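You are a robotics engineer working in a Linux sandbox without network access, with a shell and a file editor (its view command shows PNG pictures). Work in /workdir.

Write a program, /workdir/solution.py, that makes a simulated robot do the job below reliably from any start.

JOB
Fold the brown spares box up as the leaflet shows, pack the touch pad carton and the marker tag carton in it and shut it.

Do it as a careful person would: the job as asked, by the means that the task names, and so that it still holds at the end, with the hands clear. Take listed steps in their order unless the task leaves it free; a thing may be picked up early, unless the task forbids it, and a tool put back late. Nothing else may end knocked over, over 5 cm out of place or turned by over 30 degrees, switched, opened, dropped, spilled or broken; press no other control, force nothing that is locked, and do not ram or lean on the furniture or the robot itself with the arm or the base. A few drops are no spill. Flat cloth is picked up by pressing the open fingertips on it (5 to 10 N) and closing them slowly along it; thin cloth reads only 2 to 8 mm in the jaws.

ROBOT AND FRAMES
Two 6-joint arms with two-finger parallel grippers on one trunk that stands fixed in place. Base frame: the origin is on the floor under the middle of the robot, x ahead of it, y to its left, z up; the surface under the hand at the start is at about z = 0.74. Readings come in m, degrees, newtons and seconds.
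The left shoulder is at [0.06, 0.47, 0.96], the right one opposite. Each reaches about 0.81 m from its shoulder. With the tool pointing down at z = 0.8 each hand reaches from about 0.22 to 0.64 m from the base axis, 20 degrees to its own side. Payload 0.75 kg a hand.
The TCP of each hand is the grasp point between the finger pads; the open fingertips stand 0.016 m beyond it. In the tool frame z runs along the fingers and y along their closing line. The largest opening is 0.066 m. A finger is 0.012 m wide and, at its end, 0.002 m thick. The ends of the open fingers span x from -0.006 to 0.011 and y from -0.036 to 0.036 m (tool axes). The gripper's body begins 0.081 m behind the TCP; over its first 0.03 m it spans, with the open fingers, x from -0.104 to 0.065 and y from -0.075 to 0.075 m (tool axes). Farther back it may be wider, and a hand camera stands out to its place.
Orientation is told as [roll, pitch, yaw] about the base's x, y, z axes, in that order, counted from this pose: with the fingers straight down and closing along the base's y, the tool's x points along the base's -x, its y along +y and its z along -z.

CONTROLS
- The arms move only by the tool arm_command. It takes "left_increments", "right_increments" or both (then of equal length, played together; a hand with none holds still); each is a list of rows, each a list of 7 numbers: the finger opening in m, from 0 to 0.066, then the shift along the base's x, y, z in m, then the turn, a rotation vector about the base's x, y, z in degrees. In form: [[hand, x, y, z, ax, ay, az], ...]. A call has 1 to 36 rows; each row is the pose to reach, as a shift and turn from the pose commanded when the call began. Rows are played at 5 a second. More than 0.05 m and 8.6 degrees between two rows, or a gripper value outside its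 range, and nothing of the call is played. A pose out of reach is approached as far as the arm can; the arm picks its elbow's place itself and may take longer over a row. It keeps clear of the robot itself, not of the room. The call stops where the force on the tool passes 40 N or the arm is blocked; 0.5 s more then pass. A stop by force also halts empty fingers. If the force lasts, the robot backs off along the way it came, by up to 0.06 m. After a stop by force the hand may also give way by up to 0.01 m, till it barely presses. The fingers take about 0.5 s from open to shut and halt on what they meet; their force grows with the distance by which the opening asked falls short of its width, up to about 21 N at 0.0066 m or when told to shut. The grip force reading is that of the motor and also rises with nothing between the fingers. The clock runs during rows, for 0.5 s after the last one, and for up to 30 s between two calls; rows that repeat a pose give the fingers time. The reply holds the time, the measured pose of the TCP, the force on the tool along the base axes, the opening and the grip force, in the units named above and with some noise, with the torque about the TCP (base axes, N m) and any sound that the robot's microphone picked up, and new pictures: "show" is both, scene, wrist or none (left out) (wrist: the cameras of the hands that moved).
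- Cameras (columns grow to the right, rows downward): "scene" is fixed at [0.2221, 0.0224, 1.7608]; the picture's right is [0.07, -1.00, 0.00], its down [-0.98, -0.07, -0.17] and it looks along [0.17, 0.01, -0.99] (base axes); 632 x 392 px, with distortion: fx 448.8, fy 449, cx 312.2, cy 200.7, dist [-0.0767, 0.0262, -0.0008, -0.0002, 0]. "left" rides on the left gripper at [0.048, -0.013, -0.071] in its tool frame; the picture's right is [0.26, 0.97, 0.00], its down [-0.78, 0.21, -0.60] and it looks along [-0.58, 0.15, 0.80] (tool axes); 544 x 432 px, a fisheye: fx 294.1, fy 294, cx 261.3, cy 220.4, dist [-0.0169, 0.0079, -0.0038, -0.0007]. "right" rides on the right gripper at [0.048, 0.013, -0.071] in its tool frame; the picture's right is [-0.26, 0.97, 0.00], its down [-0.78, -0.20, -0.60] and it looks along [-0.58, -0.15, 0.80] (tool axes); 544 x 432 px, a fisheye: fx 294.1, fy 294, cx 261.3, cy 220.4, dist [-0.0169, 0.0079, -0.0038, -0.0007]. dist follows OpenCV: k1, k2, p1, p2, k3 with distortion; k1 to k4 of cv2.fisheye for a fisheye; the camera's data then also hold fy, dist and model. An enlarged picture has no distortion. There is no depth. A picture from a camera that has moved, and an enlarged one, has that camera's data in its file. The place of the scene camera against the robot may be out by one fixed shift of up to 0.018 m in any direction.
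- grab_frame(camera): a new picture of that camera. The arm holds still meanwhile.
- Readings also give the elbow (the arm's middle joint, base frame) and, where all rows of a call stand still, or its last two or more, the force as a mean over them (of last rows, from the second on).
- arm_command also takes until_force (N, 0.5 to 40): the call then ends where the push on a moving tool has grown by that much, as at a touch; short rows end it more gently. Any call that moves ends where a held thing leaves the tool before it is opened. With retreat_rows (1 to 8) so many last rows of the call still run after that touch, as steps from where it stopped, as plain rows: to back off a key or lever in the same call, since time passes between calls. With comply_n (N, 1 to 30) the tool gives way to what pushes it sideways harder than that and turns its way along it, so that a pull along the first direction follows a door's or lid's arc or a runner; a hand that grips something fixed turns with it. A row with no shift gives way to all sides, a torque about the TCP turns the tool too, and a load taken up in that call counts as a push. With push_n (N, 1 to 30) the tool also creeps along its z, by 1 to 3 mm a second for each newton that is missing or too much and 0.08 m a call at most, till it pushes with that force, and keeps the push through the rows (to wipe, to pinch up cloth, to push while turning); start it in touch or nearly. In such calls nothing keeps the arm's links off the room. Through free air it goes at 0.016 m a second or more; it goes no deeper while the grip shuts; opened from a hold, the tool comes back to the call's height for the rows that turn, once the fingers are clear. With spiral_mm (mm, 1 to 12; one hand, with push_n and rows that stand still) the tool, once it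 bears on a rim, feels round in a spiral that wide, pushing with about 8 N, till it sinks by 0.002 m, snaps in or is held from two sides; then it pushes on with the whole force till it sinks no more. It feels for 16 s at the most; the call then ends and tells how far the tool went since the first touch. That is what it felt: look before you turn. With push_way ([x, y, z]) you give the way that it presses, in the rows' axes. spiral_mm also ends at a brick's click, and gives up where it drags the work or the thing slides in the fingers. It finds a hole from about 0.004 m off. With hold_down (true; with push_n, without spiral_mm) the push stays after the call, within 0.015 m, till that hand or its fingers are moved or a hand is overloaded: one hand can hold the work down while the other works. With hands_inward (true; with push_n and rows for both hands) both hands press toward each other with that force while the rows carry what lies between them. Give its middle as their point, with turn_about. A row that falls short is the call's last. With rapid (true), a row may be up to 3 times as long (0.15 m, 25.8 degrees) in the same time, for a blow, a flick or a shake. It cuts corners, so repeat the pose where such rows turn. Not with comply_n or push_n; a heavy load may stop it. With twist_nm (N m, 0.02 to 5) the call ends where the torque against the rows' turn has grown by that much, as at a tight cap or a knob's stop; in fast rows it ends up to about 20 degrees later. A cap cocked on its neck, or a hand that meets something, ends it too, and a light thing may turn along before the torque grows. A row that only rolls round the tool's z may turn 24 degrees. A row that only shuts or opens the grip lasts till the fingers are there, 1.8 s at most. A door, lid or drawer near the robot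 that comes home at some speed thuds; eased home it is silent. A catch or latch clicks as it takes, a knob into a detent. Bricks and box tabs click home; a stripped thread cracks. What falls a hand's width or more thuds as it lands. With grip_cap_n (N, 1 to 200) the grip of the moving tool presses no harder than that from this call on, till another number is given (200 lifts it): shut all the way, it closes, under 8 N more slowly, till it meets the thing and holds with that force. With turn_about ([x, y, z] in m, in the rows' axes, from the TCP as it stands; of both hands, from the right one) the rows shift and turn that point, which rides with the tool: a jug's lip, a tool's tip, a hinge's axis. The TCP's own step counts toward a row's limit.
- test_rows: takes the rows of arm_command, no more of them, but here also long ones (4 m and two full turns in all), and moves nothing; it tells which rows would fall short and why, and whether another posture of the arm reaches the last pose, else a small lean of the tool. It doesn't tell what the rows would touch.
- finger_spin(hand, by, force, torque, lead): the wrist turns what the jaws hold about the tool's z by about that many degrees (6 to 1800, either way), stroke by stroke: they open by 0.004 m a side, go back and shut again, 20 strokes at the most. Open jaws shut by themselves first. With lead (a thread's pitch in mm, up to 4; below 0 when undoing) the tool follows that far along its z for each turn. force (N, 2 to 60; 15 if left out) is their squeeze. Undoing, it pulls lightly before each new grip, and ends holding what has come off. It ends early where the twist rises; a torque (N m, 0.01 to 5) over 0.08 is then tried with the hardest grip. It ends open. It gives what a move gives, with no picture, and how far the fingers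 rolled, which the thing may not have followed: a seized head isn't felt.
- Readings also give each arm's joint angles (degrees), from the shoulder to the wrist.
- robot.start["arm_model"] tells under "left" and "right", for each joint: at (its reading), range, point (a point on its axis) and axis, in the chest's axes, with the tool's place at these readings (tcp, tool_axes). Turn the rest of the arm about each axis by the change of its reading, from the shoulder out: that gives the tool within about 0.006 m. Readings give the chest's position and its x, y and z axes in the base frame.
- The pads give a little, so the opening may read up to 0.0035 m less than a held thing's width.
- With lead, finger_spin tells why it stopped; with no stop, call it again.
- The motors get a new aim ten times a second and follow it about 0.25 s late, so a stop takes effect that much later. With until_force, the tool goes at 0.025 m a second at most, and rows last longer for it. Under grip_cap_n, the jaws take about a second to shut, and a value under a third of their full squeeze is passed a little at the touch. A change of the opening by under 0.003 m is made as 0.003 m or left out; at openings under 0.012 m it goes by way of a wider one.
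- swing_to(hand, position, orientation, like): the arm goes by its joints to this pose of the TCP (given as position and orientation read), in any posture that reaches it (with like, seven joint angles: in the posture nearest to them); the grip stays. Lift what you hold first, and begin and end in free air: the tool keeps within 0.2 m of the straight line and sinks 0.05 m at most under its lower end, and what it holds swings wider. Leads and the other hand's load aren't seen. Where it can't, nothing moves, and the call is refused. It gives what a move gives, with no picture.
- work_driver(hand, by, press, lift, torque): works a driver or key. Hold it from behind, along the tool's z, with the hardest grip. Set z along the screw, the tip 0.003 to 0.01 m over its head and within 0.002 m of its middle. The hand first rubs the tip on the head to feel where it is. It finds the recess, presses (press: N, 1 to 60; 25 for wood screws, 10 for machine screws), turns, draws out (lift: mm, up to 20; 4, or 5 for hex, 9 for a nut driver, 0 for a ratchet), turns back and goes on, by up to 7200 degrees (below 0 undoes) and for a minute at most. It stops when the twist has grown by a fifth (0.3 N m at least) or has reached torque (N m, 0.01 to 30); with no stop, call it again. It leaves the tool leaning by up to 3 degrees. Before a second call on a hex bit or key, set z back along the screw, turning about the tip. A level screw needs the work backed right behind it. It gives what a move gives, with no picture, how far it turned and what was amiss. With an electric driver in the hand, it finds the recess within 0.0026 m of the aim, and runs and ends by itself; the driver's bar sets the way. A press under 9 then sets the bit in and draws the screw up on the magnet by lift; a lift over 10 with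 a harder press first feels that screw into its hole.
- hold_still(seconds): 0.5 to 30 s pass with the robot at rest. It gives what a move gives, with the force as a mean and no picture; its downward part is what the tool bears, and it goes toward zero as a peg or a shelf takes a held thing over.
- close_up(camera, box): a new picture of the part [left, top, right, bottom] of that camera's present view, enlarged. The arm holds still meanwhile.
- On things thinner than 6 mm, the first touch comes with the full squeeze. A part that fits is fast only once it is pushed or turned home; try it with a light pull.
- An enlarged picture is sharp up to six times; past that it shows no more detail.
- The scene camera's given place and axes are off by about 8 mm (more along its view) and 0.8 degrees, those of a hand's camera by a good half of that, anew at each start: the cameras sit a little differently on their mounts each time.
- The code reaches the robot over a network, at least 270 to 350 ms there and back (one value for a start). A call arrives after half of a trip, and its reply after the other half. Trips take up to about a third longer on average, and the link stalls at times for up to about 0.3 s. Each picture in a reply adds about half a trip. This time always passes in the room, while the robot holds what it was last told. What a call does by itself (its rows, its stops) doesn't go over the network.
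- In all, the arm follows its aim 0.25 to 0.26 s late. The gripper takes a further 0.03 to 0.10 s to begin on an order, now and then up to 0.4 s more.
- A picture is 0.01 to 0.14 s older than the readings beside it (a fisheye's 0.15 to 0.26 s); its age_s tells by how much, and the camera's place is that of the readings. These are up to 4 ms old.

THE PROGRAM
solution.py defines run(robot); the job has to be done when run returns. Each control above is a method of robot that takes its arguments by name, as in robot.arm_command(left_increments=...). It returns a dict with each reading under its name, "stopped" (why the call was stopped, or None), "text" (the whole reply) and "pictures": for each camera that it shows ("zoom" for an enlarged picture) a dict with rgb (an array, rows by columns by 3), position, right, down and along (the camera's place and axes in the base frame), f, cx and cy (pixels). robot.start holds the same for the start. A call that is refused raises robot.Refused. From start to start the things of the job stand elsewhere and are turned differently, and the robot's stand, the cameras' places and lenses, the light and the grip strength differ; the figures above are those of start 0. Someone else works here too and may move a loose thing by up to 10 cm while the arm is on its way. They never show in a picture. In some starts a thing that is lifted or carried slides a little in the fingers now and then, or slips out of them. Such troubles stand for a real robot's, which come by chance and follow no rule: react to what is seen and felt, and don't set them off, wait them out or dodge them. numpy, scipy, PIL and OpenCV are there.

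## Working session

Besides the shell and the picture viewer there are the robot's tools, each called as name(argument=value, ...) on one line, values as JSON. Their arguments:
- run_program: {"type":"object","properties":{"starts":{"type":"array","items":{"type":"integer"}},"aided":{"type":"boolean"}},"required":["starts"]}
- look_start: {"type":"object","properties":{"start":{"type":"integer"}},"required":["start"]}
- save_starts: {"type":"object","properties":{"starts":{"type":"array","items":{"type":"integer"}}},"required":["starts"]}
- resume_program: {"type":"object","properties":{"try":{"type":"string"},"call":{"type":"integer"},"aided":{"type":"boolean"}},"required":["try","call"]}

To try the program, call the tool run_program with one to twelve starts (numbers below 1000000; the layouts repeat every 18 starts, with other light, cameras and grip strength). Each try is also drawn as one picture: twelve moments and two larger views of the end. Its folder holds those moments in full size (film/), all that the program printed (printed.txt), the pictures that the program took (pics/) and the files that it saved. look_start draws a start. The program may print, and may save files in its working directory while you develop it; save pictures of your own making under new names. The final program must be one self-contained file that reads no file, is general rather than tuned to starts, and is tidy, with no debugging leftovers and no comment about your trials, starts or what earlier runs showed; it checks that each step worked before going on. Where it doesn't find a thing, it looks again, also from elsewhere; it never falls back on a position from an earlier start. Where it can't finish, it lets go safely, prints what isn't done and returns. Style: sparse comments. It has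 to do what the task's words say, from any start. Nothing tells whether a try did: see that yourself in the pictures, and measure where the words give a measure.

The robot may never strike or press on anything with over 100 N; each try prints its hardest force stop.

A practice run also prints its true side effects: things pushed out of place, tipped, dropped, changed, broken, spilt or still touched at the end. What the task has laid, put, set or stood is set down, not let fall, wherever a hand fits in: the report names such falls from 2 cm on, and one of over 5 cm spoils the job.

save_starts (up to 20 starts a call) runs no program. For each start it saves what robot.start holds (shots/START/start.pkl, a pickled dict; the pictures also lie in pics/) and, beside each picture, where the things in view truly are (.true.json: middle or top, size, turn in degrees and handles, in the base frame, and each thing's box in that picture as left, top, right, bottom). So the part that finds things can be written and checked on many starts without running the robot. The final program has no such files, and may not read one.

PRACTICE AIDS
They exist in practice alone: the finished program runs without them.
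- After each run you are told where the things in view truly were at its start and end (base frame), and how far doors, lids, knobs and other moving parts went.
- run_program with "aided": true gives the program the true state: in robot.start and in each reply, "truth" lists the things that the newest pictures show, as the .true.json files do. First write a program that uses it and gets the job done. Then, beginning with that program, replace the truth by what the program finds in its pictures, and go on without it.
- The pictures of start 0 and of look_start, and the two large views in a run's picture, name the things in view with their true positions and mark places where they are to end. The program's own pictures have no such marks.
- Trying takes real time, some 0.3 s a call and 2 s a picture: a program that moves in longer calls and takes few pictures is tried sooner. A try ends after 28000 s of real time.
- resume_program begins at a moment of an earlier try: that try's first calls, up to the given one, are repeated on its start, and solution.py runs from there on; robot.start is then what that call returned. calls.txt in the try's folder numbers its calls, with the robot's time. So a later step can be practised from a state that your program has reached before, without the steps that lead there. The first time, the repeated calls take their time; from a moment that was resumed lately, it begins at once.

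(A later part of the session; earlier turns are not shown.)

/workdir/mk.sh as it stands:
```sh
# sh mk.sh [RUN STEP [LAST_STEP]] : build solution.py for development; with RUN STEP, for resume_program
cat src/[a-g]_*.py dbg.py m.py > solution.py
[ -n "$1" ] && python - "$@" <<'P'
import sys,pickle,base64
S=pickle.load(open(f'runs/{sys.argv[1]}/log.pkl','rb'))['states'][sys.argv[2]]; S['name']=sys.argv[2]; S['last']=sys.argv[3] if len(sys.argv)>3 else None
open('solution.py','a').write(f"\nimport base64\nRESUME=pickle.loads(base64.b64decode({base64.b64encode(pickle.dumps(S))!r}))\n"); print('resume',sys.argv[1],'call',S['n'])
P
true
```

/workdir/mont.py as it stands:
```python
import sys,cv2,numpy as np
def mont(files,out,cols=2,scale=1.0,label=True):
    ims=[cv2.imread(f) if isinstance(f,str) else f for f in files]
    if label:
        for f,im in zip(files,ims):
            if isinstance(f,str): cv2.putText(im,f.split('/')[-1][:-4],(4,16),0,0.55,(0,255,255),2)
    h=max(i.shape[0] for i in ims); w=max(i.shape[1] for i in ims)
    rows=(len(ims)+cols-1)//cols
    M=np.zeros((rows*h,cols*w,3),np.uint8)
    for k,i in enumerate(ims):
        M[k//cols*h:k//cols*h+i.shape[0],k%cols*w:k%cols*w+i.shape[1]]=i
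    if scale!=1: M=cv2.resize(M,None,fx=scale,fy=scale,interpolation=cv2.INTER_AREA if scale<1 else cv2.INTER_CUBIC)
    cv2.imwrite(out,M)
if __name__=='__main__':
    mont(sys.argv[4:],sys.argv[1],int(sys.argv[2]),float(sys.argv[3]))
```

View /workdir/runs/069_start101/film.png

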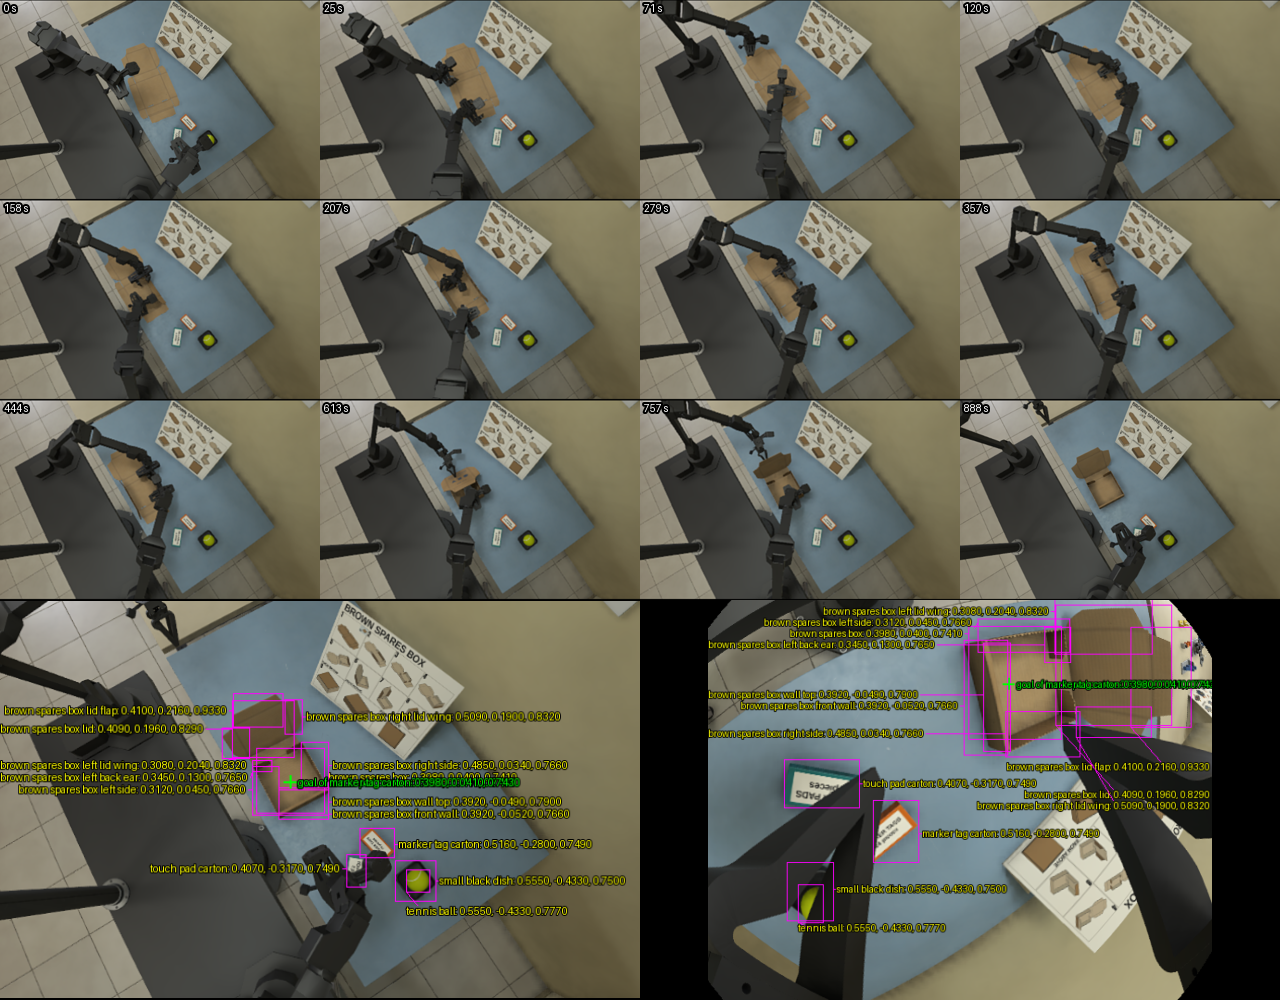

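```bash
cd /workdir; ls runs/069_start101/pics | grep png | tr '\n' ' ' | cut -c1-2600; echo; ls runs/069_start103/pics | grep png | tr '\n' ' ' | cut -c900-2000; cat dbg.py
```

```text
000_left.png 000_right.png 000_scene.png 005_scene.png 006_zoom.png 007_left.png 007_right.png 008_left.png 008_right.png 010_left.png 010_right.png 011_left.png 011_right.png 013_left.png 013_right.png 014_left.png 014_right.png 016_left.png 016_right.png 017_left.png 017_right.png 021_left.png 021_right.png 024_left.png 024_right.png 025_zoom.png 026_left.png 026_right.png 030_left.png 030_right.png 031_zoom.png 032_left.png 032_right.png 036_left.png 036_right.png 037_zoom.png 038_left.png 038_right.png 051_left.png 051_right.png 052_zoom.png 053_left.png 053_right.png 064_left.png 064_right.png 065_zoom.png 066_left.png 066_right.png 078_left.png 078_right.png 079_zoom.png 080_left.png 080_right.png 090_left.png 090_right.png 091_zoom.png 092_left.png 092_right.png 100_left.png 100_right.png 101_zoom.png 102_left.png 102_right.png 110_left.png 110_right.png 111_zoom.png 112_left.png 112_right.png 120_left.png 120_right.png 121_zoom.png 122_left.png 122_right.png 130_left.png 130_right.png 131_zoom.png 132_left.png 132_right.png 134_left.png 134_right.png 135_zoom.png 137_left.png 137_right.png 144_left.png 144_right.png 145_zoom.png 146_left.png 146_right.png 153_left.png 153_right.png 155_zoom.png 156_left.png 156_right.png 163_left.png 163_right.png 164_zoom.png 165_left.png 165_right.png 179_left.png 179_right.png 183_zoom.png 184_left.png 184_right.png 196_left.png 196_right.png 197_zoom.png 198_left.png 198_right.png 210_left.png 210_right.png 211_zoom.png 213_left.png 213_right.png 225_left.png 225_right.png 226_zoom.png 227_left.png 227_right.png 239_left.png 239_right.png 240_zoom.png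 241_left.png 241_right.png 253_left.png 253_right.png 254_zoom.png 255_left.png 255_right.png 267_left.png 267_right.png 268_zoom.png 

 126_right.png 139_left.png 139_right.png 140_zoom.png 141_left.png 141_right.png 154_left.png 154_right.png 155_zoom.png 156_left.png 156_right.png 169_left.png 169_right.png 170_zoom.png 171_left.png 171_right.png 183_left.png 183_right.png 184_zoom.png 186_left.png 186_right.png 198_left.png 198_right.png 199_zoom.png 200_left.png 200_right.png 212_left.png 212_right.png 214_zoom.png 215_left.png 215_right.png 227_left.png 227_right.png 228_zoom.png 


# ---- development only ----
import pickle, os
np.set_printoptions(precision=1, suppress=True, linewidth=200)
SHORT={'left side':'near side','right side':'far side','left front ear':'near front ear','right front ear':'far front ear','left back ear':'near back ear','right back ear':'far back ear','front wall':'front wall','wall top':'wall top','inner wall':'inner wall','back wall':'back wall','lid':'lid','left lid wing':'near wing','right lid wing':'far wing','lid flap':'flap'}
ABBR={'near side':'Ns','far side':'Fs','near front ear':'NF','far front ear':'FF','near back ear':'NB','far back ear':'FB','front wall':'fw','wall top':'wt','inner wall':'iw','back wall':'bw','lid':'lid','near wing':'Nw','far wing':'Fw','flap':'fl'}
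MID={'far side':(110.6,0),'near side':(-110.6,0),'far front ear':(110.6,-118),'near front ear':(-110.6,-118),'far back ear':(110,115.6),'near back ear':(-110,115.6),'front wall':(0,-115.6),'wall top':(0,-143),'inner wall':(0,-170),'back wall':(0,115.6),'lid':(0,226.2),'flap':(0,332.5)}
def true_state(truth,old={}):
    T={t['name']:t for t in truth or []}; b=T.get('brown spares box')
    if not b: return None,{}
    a={v:T['brown spares box '+k]['now'] for k,v in SHORT.items() if 'brown spares box '+k in T}; C={v:vec(*T['brown spares box '+k]['centre'])*1e3 for k,v in SHORT.items() if 'brown spares box '+k in T}
    c0=vec(*b['centre'])*1e3
    if 'lid' in a and 'back wall' not in a:
        c=C['lid']-c0; v=complex(c@vec(-sin(b['yaw']),cos(b['yaw']),0)-91.6,c[2])/(48.1+86.5*np.exp(1j*np.radians(a['lid']))); a['back wall']=float(np.degrees(np.angle(v)))
    F=panels(Pose(),a); P=[vec(0,0)]; Q=[c0[:2]]
    def known(k): return k=='floor' or (k in a and known(CREASES[k][0]))
    for k in MID:
        if k in C and known(k): P.append(F[k].world((*MID[k],1.5))[:2]); Q.append(C[k][:2])
    P=np.array(P)@[1,1j]; Q=np.array(Q)@[1,1j]
    z=((Q-Q.mean())*np.conj(P-P.mean())).sum()+1e4*np.exp(1j*np.radians(b['yaw'])); z/=abs(z); c=Q.mean()-z*P.mean()
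    return Pose.on_table(c.real,c.imag,np.degrees(np.angle(z))),a
def xyz(P): return vec(*P.p[:2],heading(P.R[:,0]))
def short(a): return ' '.join('%s=%.0f'%(ABBR[k],a[k]) for k in ABBR if abs(a.get(k,0))>1.5)
class Spy:
    def __init__(s,robot): s.r=robot; s.start=dict(robot.start,pictures={'scene':{**RESUME['scene'],'rgb':np.full((392,632,3),128,np.uint8)}}) if RESUME else robot.start; s.Refused=robot.Refused; s.n=RESUME['n'] if RESUME else 0; s.truth=robot.start.get('truth'); s.time=robot.start['time']; s.angles=dict(RESUME['job'][1]) if RESUME else {}; s.last={}
    def __getattr__(s,k):
        def f(**kw):
            r=getattr(s.r,k)(**kw); s.n+=1; s.truth=r.get('truth') or s.truth; s.time=r.get('time',s.time)
            s.angles.update(true_state(r.get('truth'))[1])
            if TRACE and k!='close_up': trace(s,k,kw,r)
            if r.get('stopped'): print('  #%d STOP'%s.n,r['stopped'][:90])
            odd=[l for l in r['text'].split('\n') if l.strip() and not re.match(r'time|left_|right_|chest|heard|stop|pictures?:|\w+ joints allow',l)] if k in ('arm_command','swing_to') else []
            if odd: print('  #%d TEXT'%s.n,' | '.join(odd)[:500])
            if 'heard' in r['text']: print('  #%d'%s.n,re.findall('heard:.*',r['text']))
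            return r
        return f
PICS=[]; STATES={}; TAG=['']
_develop=Eyes.develop
def develop(self,source,data):
    p=_develop(self,source,data)
    if not DRY and JOB[0]: PICS.append(dict(tag=TAG[0],n=self.robot.n,source=source,data={**data,'rgb':cv2.imencode('.png',data['rgb'])[1]},joints=getattr(p,'joints',None),camera=(p.camera.p,p.camera.R),truth=self.robot.truth,angles=dict(self.robot.angles),gauge=(GAUGE[0].p,GAUGE[0].R),belief=(((JOB[0].box or BASE).p,(JOB[0].box or BASE).R),dict(JOB[0].folds))))
    return p
Eyes.develop=develop
DRY=False; RESUME=None; TRACE=True; JOB=[None]; GAUGE=[Pose()]; LINES=[]
def trace(s,k,kw,r):
    j=JOB[0]; P,a=true_state(r.get('truth'))
    if DRY or not j or not j.box: return
    B=GAUGE[0]*P if P else j.box; t='#%d t%.0f %s %s'%(s.n,s.time,TAG[0],xyz(B)); old=j.arms.reply; j.arms.reply=r
    for h in HANDS:
        if h+'_increments' in kw: t+=' %s%s o%.1f F%s'%(h[0].upper(),B.local(j.arms.tip(h)),j.arms.gap(h),np.round(vec(*r[h+'_contact_force'])@B.R).astype(int))
    j.arms.reply=old; b=[x for x in r['truth'] if x['name']=='brown spares box'][0] if P else {'tilt':0}
    LINES.append(t+(' tilt%.0f'%b['tilt'] if b['tilt']>0.8 else '')+' '+short({k:v for k,v in a.items() if abs(v-s.last.get(k,0))>1 and not s.last.update({k:v})}))
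def pk(P): return P and (P.p,P.R)
def save_state(j,name):
    A=j.arms; STATES[name]=dict(n=j.eyes.robot.n,job=(pk(j.box),dict(j.folds),j.things,pk(j.home),j.off_table,dict(j.shortfall)),error=A.error,mount=j.eyes.mount,moving=dict(A.moving),gauge=pk(GAUGE[0]),
        sent={h:pk(P) for h,P in A.sent.items()},goal={h:vars(w) for h,w in A.goal.items()},heard=A.heard,tints={k:list(v) for k,v in j.eyes.tints.items()},scene={**j.eyes.scene.data,'rgb':None})
def load_state(j):
    S=RESUME; A=j.arms; j.box,j.folds,j.things=Pose(*S['job'][0]),dict(S['job'][1]),S['job'][2]; A.error,j.eyes.mount,A.moving,A.heard=S['error'],S['mount'],S['moving'],S['heard']; GAUGE[0]=Pose(*S['gauge']); j.home=Pose(*S['job'][3]); j.off_table,j.shortfall=S['job'][4:6]; j.eyes.tints=S.get('tints') or {k:[] for k in j.eyes.tints}
    A.sent={h:Pose(*v) for h,v in S['sent'].items()}; A.asked={h:(P,66) for h,P in A.sent.items()}; A.unsure=False; A.goal={h:Way(**v) for h,v in S['goal'].items()}
```

```bash
cd /workdir; rm -f v/a.png; python - <<'E'
import cv2,numpy as np
from mont import mont
V=[cv2.imread(f) for f in ['runs/069_start101/pics/183_zoom.png','runs/069_start101/pics/179_left.png','runs/069_start101/pics/197_zoom.png','runs/069_start103/pics/140_zoom.png','runs/069_start103/pics/139_left.png','runs/069_start103/pics/155_zoom.png']]
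V=[cv2.resize(v,None,fx=480/v.shape[1],fy=480/v.shape[1],interpolation=cv2.INTER_AREA) for v in V]
mont(V,'v/a.png',3,1)
E
```

```text
(no output)
```

View /workdir/v/a.png

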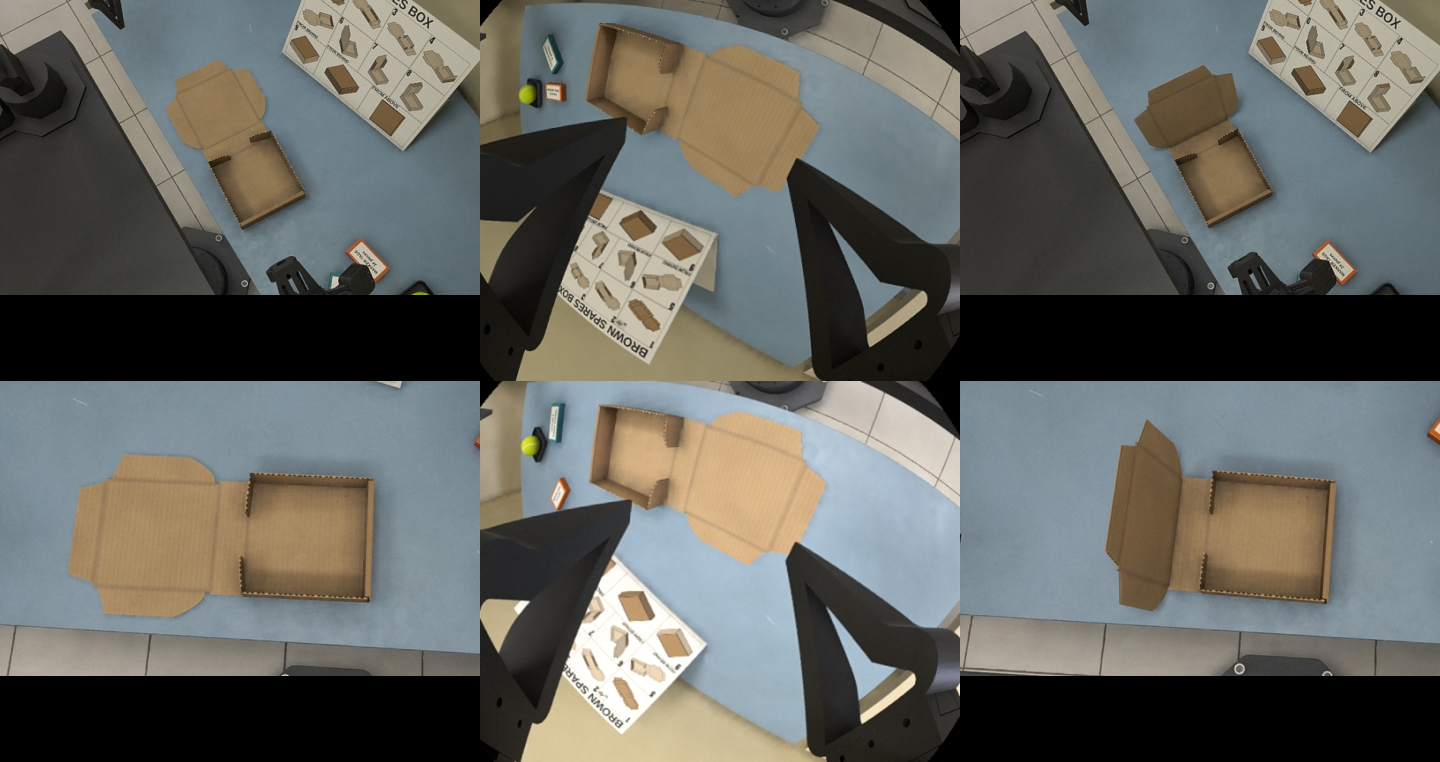

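```bash
cd /workdir; sh mk.sh
```

```text
(no output)
```

run_program(starts=[101,103,105,106,108,109], aided=true)

```text
start 101: the program ran to its end; ended at 790 s after 189 calls; force stops 0; side effects: none; picture: runs/070_start101/film.png
truly, at the start (base frame, m): brown spares box middle [0.439, 0.011, 0.741], turned -11.0 degrees; touch pad carton middle [0.407, -0.317, 0.749], turned 138.0 degrees; brown spares box inside top [0.439, 0.012, 0.743], turned -11.0 degrees; marker tag carton middle [0.516, -0.28, 0.749], turned 10.0 degrees; brown spares box left side middle [0.33, 0.031, 0.741], turned to 0.0 degrees (shut 90.0, open 0.0); tennis ball middle [0.555, -0.433, 0.777], turned -86.0 degrees; brown spares box left front ear middle [0.308, -0.084, 0.741], turned to -0.0 degrees (shut 90.0, open 0.0); brown spares box left back ear middle [0.351, 0.144, 0.741], turned to 0.0 degrees (shut 90.0, open 0.0); small black dish middle [0.555, -0.433, 0.75], turned -86.0 degrees; brown spares box front wall middle [0.417, -0.103, 0.741], turned to -0.0 degrees (shut 90.0, open 0.0); brown spares box inner wall middle [0.407, -0.156, 0.741], turned to 0.0 degrees (shut 90.0, open 0.0); brown spares box wall top middle [0.412, -0.13, 0.741], turned to -0.0 degrees (shut 90.0, open 0.0); brown spares box back wall middle [0.46, 0.125, 0.741], turned to -0.0 degrees (shut 90.0, open 0.0); brown spares box left lid wing middle [0.382, 0.255, 0.741], turned to 0.0 degrees (shut 90.0, open 0.0); brown spares box right side middle [0.547, -0.01, 0.741], turned to 0.0 degrees (shut 90.0, open 0.0); brown spares box right front ear middle [0.525, -0.125, 0.741], turned to -0.0 degrees (shut 90.0, open 0.0)
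truly, at the end (base frame, m): brown spares box middle [0.404, 0.042, 0.741], turned -7.0 degrees; touch pad carton middle [0.407, -0.317, 0.749], turned 138.0 degrees; brown spares box inside top [0.405, 0.044, 0.743], turned -7.0 degrees; marker tag carton middle [0.516, -0.28, 0.749], turned 10.0 degrees; brown spares box lid flap middle [0.442, 0.356, 0.828], turned to 0.2 degrees (shut 90.0, open 0.0); brown spares box wall top middle [0.394, -0.046, 0.79], turned to 84.3 degrees (shut 90.0, open 0.0); brown spares box left lid wing middle [0.331, 0.271, 0.795], turned to 5.2 degrees (shut 90.0, open 0.0); brown spares box front wall middle [0.393, -0.049, 0.766], turned to 89.4 degrees (shut 90.0, open 0.0); brown spares box inner wall middle [0.394, -0.042, 0.767], turned to 94.8 degrees (shut 90.0, open 0.0); brown spares box lid middle [0.43, 0.257, 0.792], turned to -6.9 degrees (shut 90.0, open 0.0); brown spares box right lid wing middle [0.513, 0.244, 0.811], turned to 85.8 degrees (shut 90.0, open 0.0); tennis ball middle [0.555, -0.433, 0.777], turned -86.0 degrees; brown spares box left side middle [0.319, 0.052, 0.766], turned to 91.2 degrees (shut 90.0, open 0.0); small black dish middle [0.555, -0.433, 0.75], turned -86.0 degrees; brown spares box right side middle [0.491, 0.032, 0.766], turned to 89.0 degrees (shut 90.0, open 0.0); brown spares box left back ear middle [0.356, 0.135, 0.765], turned to 93.9 degrees (shut 90.0, open 0.0)
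truly, parts that move: brown spares box left side turns from 90 (shut) to 0 (open) degrees: 0 at the start, 0 to 145.1 on the way, 91.2 at the end; brown spares box left front ear turns from 90 (shut) to 0 (open) degrees: -0 at the start, -24.9 to 154.3 on the way, 89.6 at the end; brown spares box left back ear turns from 90 (shut) to 0 (open) degrees: 0 at the start, -24.8 to 163.6 on the way, 93.9 at the end; brown spares box front wall turns from 90 (shut) to 0 (open) degrees: -0 at the start, -0 to 90.4 on the way, 89.4 at the end; brown spares box inner wall turns from 90 (shut) to 0 (open) degrees: 0 at the start, 0 to 108.9 on the way, 94.8 at the end; brown spares box wall top turns from 90 (shut) to 0 (open) degrees: -0 at the start, -0 to 97.6 on the way, 84.3 at the end; brown spares box back wall turns from 90 (shut) to 0 (open) degrees: -0 at the start, -2.3 to 90.5 on the way, 26.3 at the end; brown spares box left lid wing turns from 90 (shut) to 0 (open) degrees: 0 at the start, -0.8 to 5.2 on the way, 5.2 at the end
  #119 STOP stopped in row 6 (right hand): the held thing left the tool; the commanded pose is now the
  #122 ['heard: click, click']
  #152 STOP stopped in row 12 (left hand): the held thing left the tool; the commanded pose is now the
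  #163 STOP stopped in row 15 (left hand): the held thing left the tool; the commanded pose is now the
  #180 STOP stopped in row 17 (left hand): the held thing left the tool; the commanded pose is now the
Stopping, since folding the near wing did not succeed. Not done: folding the near wing, folding the flap, packing the cartons, shutting the lid.
tries
32221121114
== fold_ear+1-1 #92 [402.4  48.4  -5.7] FF=90 ERR FB+11
== fold_ear-1+1 #100 [408.5  42.1 -10. ] NB=99 ERR FB+11
== move_home #104 [386.1  36.9  -1. ] NF=-10 ERR FB+11
== fold_ear-1-1 #112 [390.6  37.8   0.4] NF=87 ERR FB+11
== fold_wing-1 #188 [409.9  36.1  -7.5] bw=26 lid=-7 ERR Nw-5

start 103: the program ran to its end; ended at 782 s after 185 calls; force stops 0; side effects: none; picture: runs/070_start103/film.png
truly, at the start (base frame, m): brown spares box middle [0.488, 0.042, 0.741], turned 3.0 degrees; touch pad carton middle [0.387, -0.303, 0.749], turned -89.0 degrees; brown spares box inside top [0.488, 0.044, 0.743], turned 3.0 degrees; marker tag carton middle [0.598, -0.253, 0.749], turned 56.0 degrees; brown spares box left side middle [0.377, 0.037, 0.741], turned to 0.0 degrees (shut 90.0, open 0.0); brown spares box left back ear middle [0.372, 0.152, 0.741], turned to 0.0 degrees (shut 90.0, open 0.0); brown spares box left front ear middle [0.383, -0.08, 0.741], turned to -0.0 degrees (shut 90.0, open 0.0); brown spares box back wall middle [0.482, 0.158, 0.741], turned to -0.0 degrees (shut 90.0, open 0.0); brown spares box inner wall middle [0.496, -0.128, 0.741], turned to 0.0 degrees (shut 90.0, open 0.0); brown spares box wall top middle [0.494, -0.101, 0.741], turned to -0.0 degrees (shut 90.0, open 0.0); brown spares box left lid wing middle [0.376, 0.267, 0.741],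 turned to 0.0 degrees (shut 90.0, open 0.0); brown spares box front wall middle [0.493, -0.074, 0.741], turned to -0.0 degrees (shut 90.0, open 0.0); brown spares box lid middle [0.477, 0.268, 0.741], turned to 0.0 degrees (shut 90.0, open 0.0); tennis ball middle [0.471, -0.422, 0.777], turned -122.0 degrees; brown spares box right side middle [0.598, 0.047, 0.741], turned to 0.0 degrees (shut 90.0, open 0.0); brown spares box right back ear middle [0.593, 0.162, 0.741], turned to 0.0 degrees (shut 90.0, open 0.0)
truly, at the end (base frame, m): brown spares box middle [0.399, 0.036, 0.741], turned 1.0 degrees; brown spares box inside top [0.399, 0.038, 0.743], turned 1.0 degrees; brown spares box wall top middle [0.401, -0.052, 0.79], turned to 83.4 degrees (shut 90.0, open 0.0); brown spares box front wall middle [0.401, -0.055, 0.766], turned to 89.4 degrees (shut 90.0, open 0.0); brown spares box lid flap middle [0.401, -0.044, 0.771], turned to 87.2 degrees (shut 90.0, open 0.0); brown spares box inner wall middle [0.401, -0.048, 0.767], turned to 95.6 degrees (shut 90.0, open 0.0); brown spares box lid middle [0.399, 0.044, 0.79], turned to 92.3 degrees (shut 90.0, open 0.0); tennis ball middle [0.471, -0.422, 0.777], turned -122.0 degrees; brown spares box left lid wing middle [0.317, 0.039, 0.771], turned to 90.2 degrees (shut 90.0, open 0.0); brown spares box left side middle [0.313, 0.035, 0.766], turned to 89.9 degrees (shut 90.0, open 0.0); small black dish middle [0.471, -0.422, 0.75], turned -122.0 degrees; brown spares box right lid wing middle [0.481, 0.041, 0.771], turned to 90.9 degrees (shut 90.0, open 0.0); brown spares box right side middle [0.486, 0.038, 0.766], turned to 89.2 degrees (shut 90.0, open 0.0); brown spares box back wall middle [0.398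, 0.129, 0.766], turned to 87.3 degrees (shut 90.0, open 0.0)
truly, parts that move: brown spares box left side turns from 90 (shut) to 0 (open) degrees: 0 at the start, 0 to 155 on the way, 89.9 at the end; brown spares box left back ear turns from 90 (shut) to 0 (open) degrees: 0 at the start, -59.4 to 156.7 on the way, 89.4 at the end; brown spares box left front ear turns from 90 (shut) to 0 (open) degrees: -0 at the start, -59.5 to 152.4 on the way, 89.6 at the end; brown spares box back wall turns from 90 (shut) to 0 (open) degrees: -0 at the start, -2.2 to 90.5 on the way, 87.3 at the end; brown spares box inner wall turns from 90 (shut) to 0 (open) degrees: 0 at the start, 0 to 109.6 on the way, 95.6 at the end; brown spares box wall top turns from 90 (shut) to 0 (open) degrees: -0 at the start, -0 to 98.3 on the way, 83.4 at the end; brown spares box left lid wing turns from 90 (shut) to 0 (open) degrees: 0 at the start, -0.2 to 151.7 on the way, 90.2 at the end; brown spares box front wall turns from 90 (shut) to 0 (open) degrees: -0 at the start, -0 to 90.6 on the way, 89.4 at the end
  #111 ['heard: click, click']
The box is folded, packed and shut.
tries
22211112111121
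== fold_side+1 #33 [400.7  40.3  -1. ] Fs=19 FB=3 ERR Fs-6
== close_lid #185 [407.1  40.    1.2] bw=87 lid=93 Nw=95 Fw=78 fl=94 ERR Nw+5 fl+7 Fw-13

start 105: the program ran to its end; ended at 305 s after 75 calls; force stops 0; side effects: none; picture: runs/070_start105/film.png
truly, at the start (base frame, m): brown spares box middle [0.498, 0.008, 0.741], turned -6.0 degrees; touch pad carton middle [0.356, -0.273, 0.749], turned -3.0 degrees; brown spares box inside top [0.498, 0.009, 0.743], turned -6.0 degrees; marker tag carton middle [0.608, -0.26, 0.749], turned -107.0 degrees; brown spares box left side middle [0.388, 0.019, 0.741], turned to 0.0 degrees (shut 90.0, open 0.0); tennis ball middle [0.44, -0.425, 0.777], turned -92.0 degrees; brown spares box left back ear middle [0.401, 0.134, 0.741], turned to 0.0 degrees (shut 90.0, open 0.0); brown spares box left front ear middle [0.376, -0.097, 0.741], turned to -0.0 degrees (shut 90.0, open 0.0); small black dish middle [0.44, -0.425, 0.75], turned -92.0 degrees; brown spares box back wall middle [0.51, 0.123, 0.741], turned to -0.0 degrees (shut 90.0, open 0.0); brown spares box front wall middle [0.486, -0.107, 0.741], turned to -0.0 degrees (shut 90.0, open 0.0); brown spares box inner wall middle [0.48, -0.161, 0.741], turned to 0.0 degrees (shut 90.0, open 0.0); brown spares box wall top middle [0.483, -0.135, 0.741], turned to -0.0 degrees (shut 90.0, open 0.0); brown spares box left lid wing middle [0.422, 0.247, 0.741], turned to 0.0 degrees (shut 90.0, open 0.0); brown spares box lid middle [0.522, 0.233, 0.741], turned to 0.0 degrees (shut 90.0, open 0.0); brown spares box right side middle [0.608, -0.004, 0.741], turned to 0.0 degrees (shut 90.0, open 0.0)
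truly, at the end (base frame, m): brown spares box middle [0.421, 0.037, 0.742], turned 3.0 degrees; touch pad carton middle [0.356, -0.273, 0.749], turned -3.0 degrees; brown spares box inside top [0.421, 0.038, 0.743], turned 3.0 degrees; marker tag carton middle [0.608, -0.26, 0.749], turned -107.0 degrees; brown spares box inner wall middle [0.431, -0.133, 0.742], turned to -0.0 degrees (shut 90.0, open 0.0); brown spares box left front ear middle [0.318, -0.087, 0.742], turned to 0.2 degrees (shut 90.0, open 0.0); tennis ball middle [0.44, -0.425, 0.777], turned -92.0 degrees; brown spares box wall top middle [0.43, -0.106, 0.742], turned to -0.0 degrees (shut 90.0, open 0.0); brown spares box front wall middle [0.428, -0.079, 0.742], turned to 0.0 degrees (shut 90.0, open 0.0); brown spares box lid flap middle [0.402, 0.368, 0.742], turned to 0.1 degrees (shut 90.0, open 0.0); small black dish middle [0.44, -0.425, 0.75], turned -92.0 degrees; brown spares box left lid wing middle [0.307, 0.26, 0.742], turned to 0.1 degrees (shut 90.0, open 0.0); brown spares box lid middle [0.408, 0.262, 0.741], turned to 0.0 degrees (shut 90.0, open 0.0); brown spares box right front ear middle [0.538, -0.074, 0.742], turned to 1.2 degrees (shut 90.0, open 0.0); brown spares box left side middle [0.311, 0.03, 0.742], turned to 0.2 degrees (shut 90.0, open 0.0); brown spares box right lid wing middle [0.508, 0.271, 0.742], turned to 0.2 degrees (shut 90.0, open 0.0)
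truly, parts that move: brown spares box left side turns from 90 (shut) to 0 (open) degrees: 0 at the start, 0 to 0.2 on the way, 0.2 at the end; brown spares box left back ear turns from 90 (shut) to 0 (open) degrees: 0 at the start, 0 to 0.3 on the way, 0.2 at the end; brown spares box left front ear turns from 90 (shut) to 0 (open) degrees: -0 at the start, -0 to 0.2 on the way, 0.2 at the end; brown spares box back wall turns from 90 (shut) to 0 (open) degrees: -0 at the start, -0.1 to 0.1 on the way, -0.1 at the end; brown spares box front wall turns from 90 (shut) to 0 (open) degrees: -0 at the start, -0 to 0.1 on the way, 0 at the end; brown spares box inner wall turns from 90 (shut) to 0 (open) degrees: 0 at the start, 0 to 0 on the way, -0 at the end; brown spares box wall top turns from 90 (shut) to 0 (open) degrees: -0 at the start, -0 to -0 on the way, -0 at the end; brown spares box left lid wing turns from 90 (shut) to 0 (open) degrees: 0 at the start, 0 to 0.1 on the way, 0.1 at the end
Looking again, since the edge slipped off the finger.
  (in fold_side+1, state 4, #27-32)
Looking again, since a pose is out of the left arm's reach.
  (in fold_side+1, state 6, #38-39)
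Looking again, since the edge slipped off the finger.
  (in fold_side+1, state 8, #45-50)
Looking again, since a pose is out of the left arm's reach.
  (in fold_side+1, state 10, #56-57)
Looking again, since the edge slipped off the finger.
  (in fold_side+1, state 12, #63-68)
Stopping, since folding the far side did not succeed. Not done: folding the far side, folding the near side, folding the far back ear, folding the far front ear, folding the near back ear, folding the near front ear, locking the front wall, folding the back wall, folding the far wing, folding the near wing, folding the flap, packing the cartons, shutting the lid.
tries
310
== move_home #74 [423.6  35.    3.3] Fs=-3

start 106: the program ran to its end; ended at 773 s after 180 calls; force stops 0; side effects: none; picture: runs/070_start106/film.png
truly, at the start (base frame, m): brown spares box middle [0.383, -0.012, 0.741], turned -8.0 degrees; touch pad carton middle [0.286, -0.315, 0.749], turned 4.0 degrees; brown spares box inside top [0.383, -0.01, 0.743], turned -8.0 degrees; marker tag carton middle [0.551, -0.244, 0.749], turned 136.0 degrees; brown spares box left side middle [0.273, 0.003, 0.741], turned to 0.0 degrees (shut 90.0, open 0.0); brown spares box left front ear middle [0.258, -0.113, 0.741], turned to -0.0 degrees (shut 90.0, open 0.0); brown spares box left back ear middle [0.289, 0.117, 0.741], turned to 0.0 degrees (shut 90.0, open 0.0); brown spares box front wall middle [0.368, -0.126, 0.741], turned to -0.0 degrees (shut 90.0, open 0.0); brown spares box back wall middle [0.398, 0.103, 0.741], turned to -0.0 degrees (shut 90.0, open 0.0); brown spares box wall top middle [0.364, -0.153, 0.741], turned to -0.0 degrees (shut 90.0, open 0.0); brown spares box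 inner wall middle [0.361, -0.18, 0.741], turned to 0.0 degrees (shut 90.0, open 0.0); brown spares box right side middle [0.493, -0.026, 0.741], turned to 0.0 degrees (shut 90.0, open 0.0); brown spares box right front ear middle [0.477, -0.142, 0.741], turned to -0.0 degrees (shut 90.0, open 0.0); brown spares box left lid wing middle [0.313, 0.229, 0.741], turned to 0.0 degrees (shut 90.0, open 0.0); brown spares box right back ear middle [0.508, 0.088, 0.741], turned to 0.0 degrees (shut 90.0, open 0.0); brown spares box lid middle [0.413, 0.213, 0.741], turned to 0.0 degrees (shut 90.0, open 0.0)
truly, at the end (base frame, m): brown spares box middle [0.405, 0.042, 0.741], turned 1.0 degrees; brown spares box wall top middle [0.406, -0.047, 0.79], turned to 84.1 degrees (shut 90.0, open 0.0); brown spares box front wall middle [0.406, -0.05, 0.766], turned to 89.4 degrees (shut 90.0, open 0.0); brown spares box lid flap middle [0.406, -0.039, 0.77], turned to 87.1 degrees (shut 90.0, open 0.0); brown spares box inner wall middle [0.406, -0.043, 0.767], turned to 95.0 degrees (shut 90.0, open 0.0); tennis ball middle [0.509, -0.37, 0.777], turned -90.0 degrees; brown spares box lid middle [0.405, 0.049, 0.79], turned to 92.5 degrees (shut 90.0, open 0.0); brown spares box left lid wing middle [0.323, 0.044, 0.771], turned to 89.4 degrees (shut 90.0, open 0.0); brown spares box left side middle [0.318, 0.04, 0.766], turned to 89.4 degrees (shut 90.0, open 0.0); small black dish middle [0.509, -0.37, 0.75], turned -90.0 degrees; brown spares box right lid wing middle [0.487, 0.047, 0.771], turned to 89.9 degrees (shut 90.0, open 0.0); brown spares box right side middle [0.492, 0.043, 0.766], turned to 89.2 degrees (shut 90.0, open 0.0); brown spares box back wall middle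 [0.403, 0.134, 0.766], turned to 87.3 degrees (shut 90.0, open 0.0)
truly, parts that move: brown spares box left side turns from 90 (shut) to 0 (open) degrees: 0 at the start, 0 to 154.7 on the way, 89.4 at the end; brown spares box left front ear turns from 90 (shut) to 0 (open) degrees: -0 at the start, -58.4 to 153.9 on the way, 89.6 at the end; brown spares box left back ear turns from 90 (shut) to 0 (open) degrees: 0 at the start, -58.3 to 155.7 on the way, 89.4 at the end; brown spares box front wall turns from 90 (shut) to 0 (open) degrees: -0 at the start, -0 to 90.6 on the way, 89.4 at the end; brown spares box back wall turns from 90 (shut) to 0 (open) degrees: -0 at the start, -2.2 to 90.7 on the way, 87.3 at the end; brown spares box wall top turns from 90 (shut) to 0 (open) degrees: -0 at the start, -0 to 97.6 on the way, 84.1 at the end; brown spares box inner wall turns from 90 (shut) to 0 (open) degrees: 0 at the start, 0 to 107.9 on the way, 95 at the end; brown spares box right side turns from 90 (shut) to 0 (open) degrees: 0 at the start, 0 to 147.8 on the way, 89.2 at the end
  #106 ['heard: click, click']
The box is folded, packed and shut.
tries
22211111111121
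== fold_ear-1-1 #97 [416.4  32.2  -2.6] NF=86 ERR NF-4
== close_lid #180 [406.2  39.9   0.7] bw=88 lid=90 Nw=93 Fw=75 fl=99 ERR fl+12 Fw-15

start 108: the program ran to its end; ended at 775 s after 181 calls; force stops 0; side effects: none; picture: runs/070_start108/film.png
truly, at the start (base frame, m): brown spares box middle [0.353, 0.09, 0.741], turned 7.0 degrees; touch pad carton middle [0.399, -0.21, 0.749], turned 90.0 degrees; brown spares box inside top [0.353, 0.092, 0.743], turned 7.0 degrees; marker tag carton middle [0.566, -0.256, 0.749], turned 21.0 degrees; brown spares box back wall middle [0.339, 0.205, 0.741], turned to -0.0 degrees (shut 90.0, open 0.0); brown spares box left side middle [0.243, 0.076, 0.741], turned to 0.0 degrees (shut 90.0, open 0.0); brown spares box left back ear middle [0.229, 0.19, 0.741], turned to 0.0 degrees (shut 90.0, open 0.0); brown spares box right side middle [0.463, 0.104, 0.741], turned to 0.0 degrees (shut 90.0, open 0.0); brown spares box right back ear middle [0.448, 0.218, 0.741], turned to 0.0 degrees (shut 90.0, open 0.0); brown spares box front wall middle [0.368, -0.025, 0.741], turned to -0.0 degrees (shut 90.0, open 0.0); brown spares box lid middle [0.325, 0.314, 0.741], turned to 0.0 degrees (shut 90.0, open 0.0); brown spares box left front ear middle [0.258, -0.04, 0.741], turned to -0.0 degrees (shut 90.0, open 0.0); brown spares box wall top middle [0.371, -0.052, 0.741], turned to -0.0 degrees (shut 90.0, open 0.0); brown spares box left lid wing middle [0.225, 0.305, 0.741], turned to 0.0 degrees (shut 90.0, open 0.0); brown spares box right front ear middle [0.477, -0.013, 0.741], turned to -0.0 degrees (shut 90.0, open 0.0); brown spares box inner wall middle [0.374, -0.079, 0.741],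 turned to 0.0 degrees (shut 90.0, open 0.0)
truly, at the end (base frame, m): brown spares box middle [0.402, 0.033, 0.741], turned 0.0 degrees; brown spares box inside top [0.402, 0.035, 0.743], turned 0.0 degrees; tennis ball middle [0.31, -0.326, 0.777], turned -84.0 degrees; brown spares box wall top middle [0.402, -0.056, 0.79], turned to 82.8 degrees (shut 90.0, open 0.0); small black dish middle [0.31, -0.326, 0.75], turned -84.0 degrees; brown spares box front wall middle [0.402, -0.059, 0.766], turned to 89.4 degrees (shut 90.0, open 0.0); brown spares box lid flap middle [0.402, -0.047, 0.771], turned to 87.1 degrees (shut 90.0, open 0.0); brown spares box inner wall middle [0.402, -0.052, 0.767], turned to 96.4 degrees (shut 90.0, open 0.0); brown spares box lid middle [0.402, 0.04, 0.79], turned to 92.4 degrees (shut 90.0, open 0.0); brown spares box left lid wing middle [0.32, 0.037, 0.771], turned to 90.6 degrees (shut 90.0, open 0.0); brown spares box left side middle [0.315, 0.033, 0.766], turned to 89.2 degrees (shut 90.0, open 0.0); brown spares box right lid wing middle [0.484, 0.036, 0.771], turned to 90.8 degrees (shut 90.0, open 0.0); brown spares box right side middle [0.489, 0.032, 0.766], turned to 89.2 degrees (shut 90.0, open 0.0); brown spares box back wall middle [0.403, 0.126, 0.766], turned to 87.4 degrees (shut 90.0, open 0.0)
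truly, parts that move: brown spares box back wall turns from 90 (shut) to 0 (open) degrees: -0 at the start, -2.3 to 90.6 on the way, 87.4 at the end; brown spares box left side turns from 90 (shut) to 0 (open) degrees: 0 at the start, 0 to 149.1 on the way, 89.2 at the end; brown spares box left back ear turns from 90 (shut) to 0 (open) degrees: 0 at the start, -37.8 to 157.7 on the way, 89.4 at the end; brown spares box right side turns from 90 (shut) to 0 (open) degrees: 0 at the start, 0 to 145.9 on the way, 89.2 at the end; brown spares box right back ear turns from 90 (shut) to 0 (open) degrees: 0 at the start, -26.9 to 154.5 on the way, 89.5 at the end; brown spares box front wall turns from 90 (shut) to 0 (open) degrees: -0 at the start, -0 to 90.6 on the way, 89.4 at the end; brown spares box lid turns from 90 (shut) to 0 (open) degrees: 0 at the start, -5.2 to 92.4 on the way, 92.4 at the end; brown spares box left front ear turns from 90 (shut) to 0 (open) degrees: -0 at the start, -37.8 to 153.5 on the way, 89.6 at the end
  #106 ['heard: click, click']
The box is folded, packed and shut.
tries
22211111111121
== fold_side+1 #33 [391.5  40.3   1. ] Fs=17 FB=3 ERR Fs-10
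== fold_ear-1-1 #97 [409.5  44.1  -2. ] NF=85 ERR NF-5
== close_lid #181 [401.5  33.6  -0.1] bw=89 lid=99 Nw=93 Fw=87 fl=99 ERR fl+12

start 109: the program ran to its end; ended at 774 s after 182 calls; force stops 0; side effects: none; picture: runs/070_start109/film.png
truly, at the start (base frame, m): brown spares box middle [0.391, -0.032, 0.741], turned 10.0 degrees; touch pad carton middle [0.334, -0.319, 0.749], turned 132.0 degrees; brown spares box inside top [0.39, -0.03, 0.743], turned 10.0 degrees; marker tag carton middle [0.524, -0.292, 0.749], turned -108.0 degrees; brown spares box back wall middle [0.37, 0.082, 0.741], turned to -0.0 degrees (shut 90.0, open 0.0); brown spares box left back ear middle [0.261, 0.062, 0.741], turned to 0.0 degrees (shut 90.0, open 0.0); brown spares box left side middle [0.282, -0.051, 0.741], turned to 0.0 degrees (shut 90.0, open 0.0); brown spares box right back ear middle [0.479, 0.101, 0.741], turned to 0.0 degrees (shut 90.0, open 0.0); brown spares box lid middle [0.35, 0.191, 0.741], turned to 0.0 degrees (shut 90.0, open 0.0); tennis ball middle [0.486, -0.426, 0.777], turned -54.0 degrees; brown spares box right side middle [0.499, -0.012, 0.741], turned to 0.0 degrees (shut 90.0, open 0.0); brown spares box left lid wing middle [0.251, 0.176, 0.741], turned to 0.0 degrees (shut 90.0, open 0.0); brown spares box front wall middle [0.411, -0.146, 0.741], turned to -0.0 degrees (shut 90.0, open 0.0); brown spares box right lid wing middle [0.449, 0.212, 0.741], turned to 0.0 degrees (shut 90.0, open 0.0); small black dish middle [0.486, -0.426, 0.75], turned -54.0 degrees; brown spares box inner wall middle [0.421, -0.199, 0.741], turned to 0.0 degrees (shut 90.0, open 0.0)
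truly, at the end (base frame, m): brown spares box middle [0.399, 0.032, 0.741], turned 0.0 degrees; brown spares box wall top middle [0.399, -0.056, 0.79], turned to 82.2 degrees (shut 90.0, open 0.0); brown spares box front wall middle [0.399, -0.06, 0.766], turned to 89.5 degrees (shut 90.0, open 0.0); brown spares box lid flap middle [0.399, -0.048, 0.771], turned to 87.0 degrees (shut 90.0, open 0.0); brown spares box inner wall middle [0.399, -0.053, 0.767], turned to 97.0 degrees (shut 90.0, open 0.0); brown spares box lid middle [0.399, 0.039, 0.79], turned to 92.4 degrees (shut 90.0, open 0.0); brown spares box left lid wing middle [0.317, 0.036, 0.771], turned to 90.9 degrees (shut 90.0, open 0.0); brown spares box left side middle [0.312, 0.032, 0.766], turned to 89.1 degrees (shut 90.0, open 0.0); tennis ball middle [0.486, -0.426, 0.777], turned -54.0 degrees; small black dish middle [0.486, -0.426, 0.75], turned -54.0 degrees; brown spares box right lid wing middle [0.48, 0.036, 0.771], turned to 90.5 degrees (shut 90.0, open 0.0); brown spares box right side middle [0.485, 0.032, 0.766], turned to 89.4 degrees (shut 90.0, open 0.0); brown spares box back wall middle [0.399, 0.125, 0.766], turned to 87.3 degrees (shut 90.0, open 0.0)
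truly, parts that move: brown spares box back wall turns from 90 (shut) to 0 (open) degrees: -0 at the start, -2.4 to 90.5 on the way, 87.3 at the end; brown spares box left back ear turns from 90 (shut) to 0 (open) degrees: 0 at the start, -33.7 to 153.1 on the way, 89.5 at the end; brown spares box left side turns from 90 (shut) to 0 (open) degrees: 0 at the start, 0 to 148.1 on the way, 89.1 at the end; brown spares box right back ear turns from 90 (shut) to 0 (open) degrees: 0 at the start, -37.4 to 155.6 on the way, 89.4 at the end; brown spares box lid turns from 90 (shut) to 0 (open) degrees: 0 at the start, -6.3 to 92.4 on the way, 92.4 at the end; brown spares box right side turns from 90 (shut) to 0 (open) degrees: 0 at the start, 0 to 149 on the way, 89.4 at the end; brown spares box left lid wing turns from 90 (shut) to 0 (open) degrees: 0 at the start, 0 to 153 on the way, 90.9 at the end; brown spares box front wall turns from 90 (shut) to 0 (open) degrees: -0 at the start, -0 to 90.6 on the way, 89.5 at the end
  #107 ['heard: click, click']
The box is folded, packed and shut.
tries
22211111111121
== fold_side+1 #33 [390.9  32.6   0.2] Fs=18 FB=3 ERR Fs-8
== close_lid #182 [399.4  31.7   0.1] bw=88 lid=96 Nw=93 Fw=90 fl=102 ERR fl+15
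```

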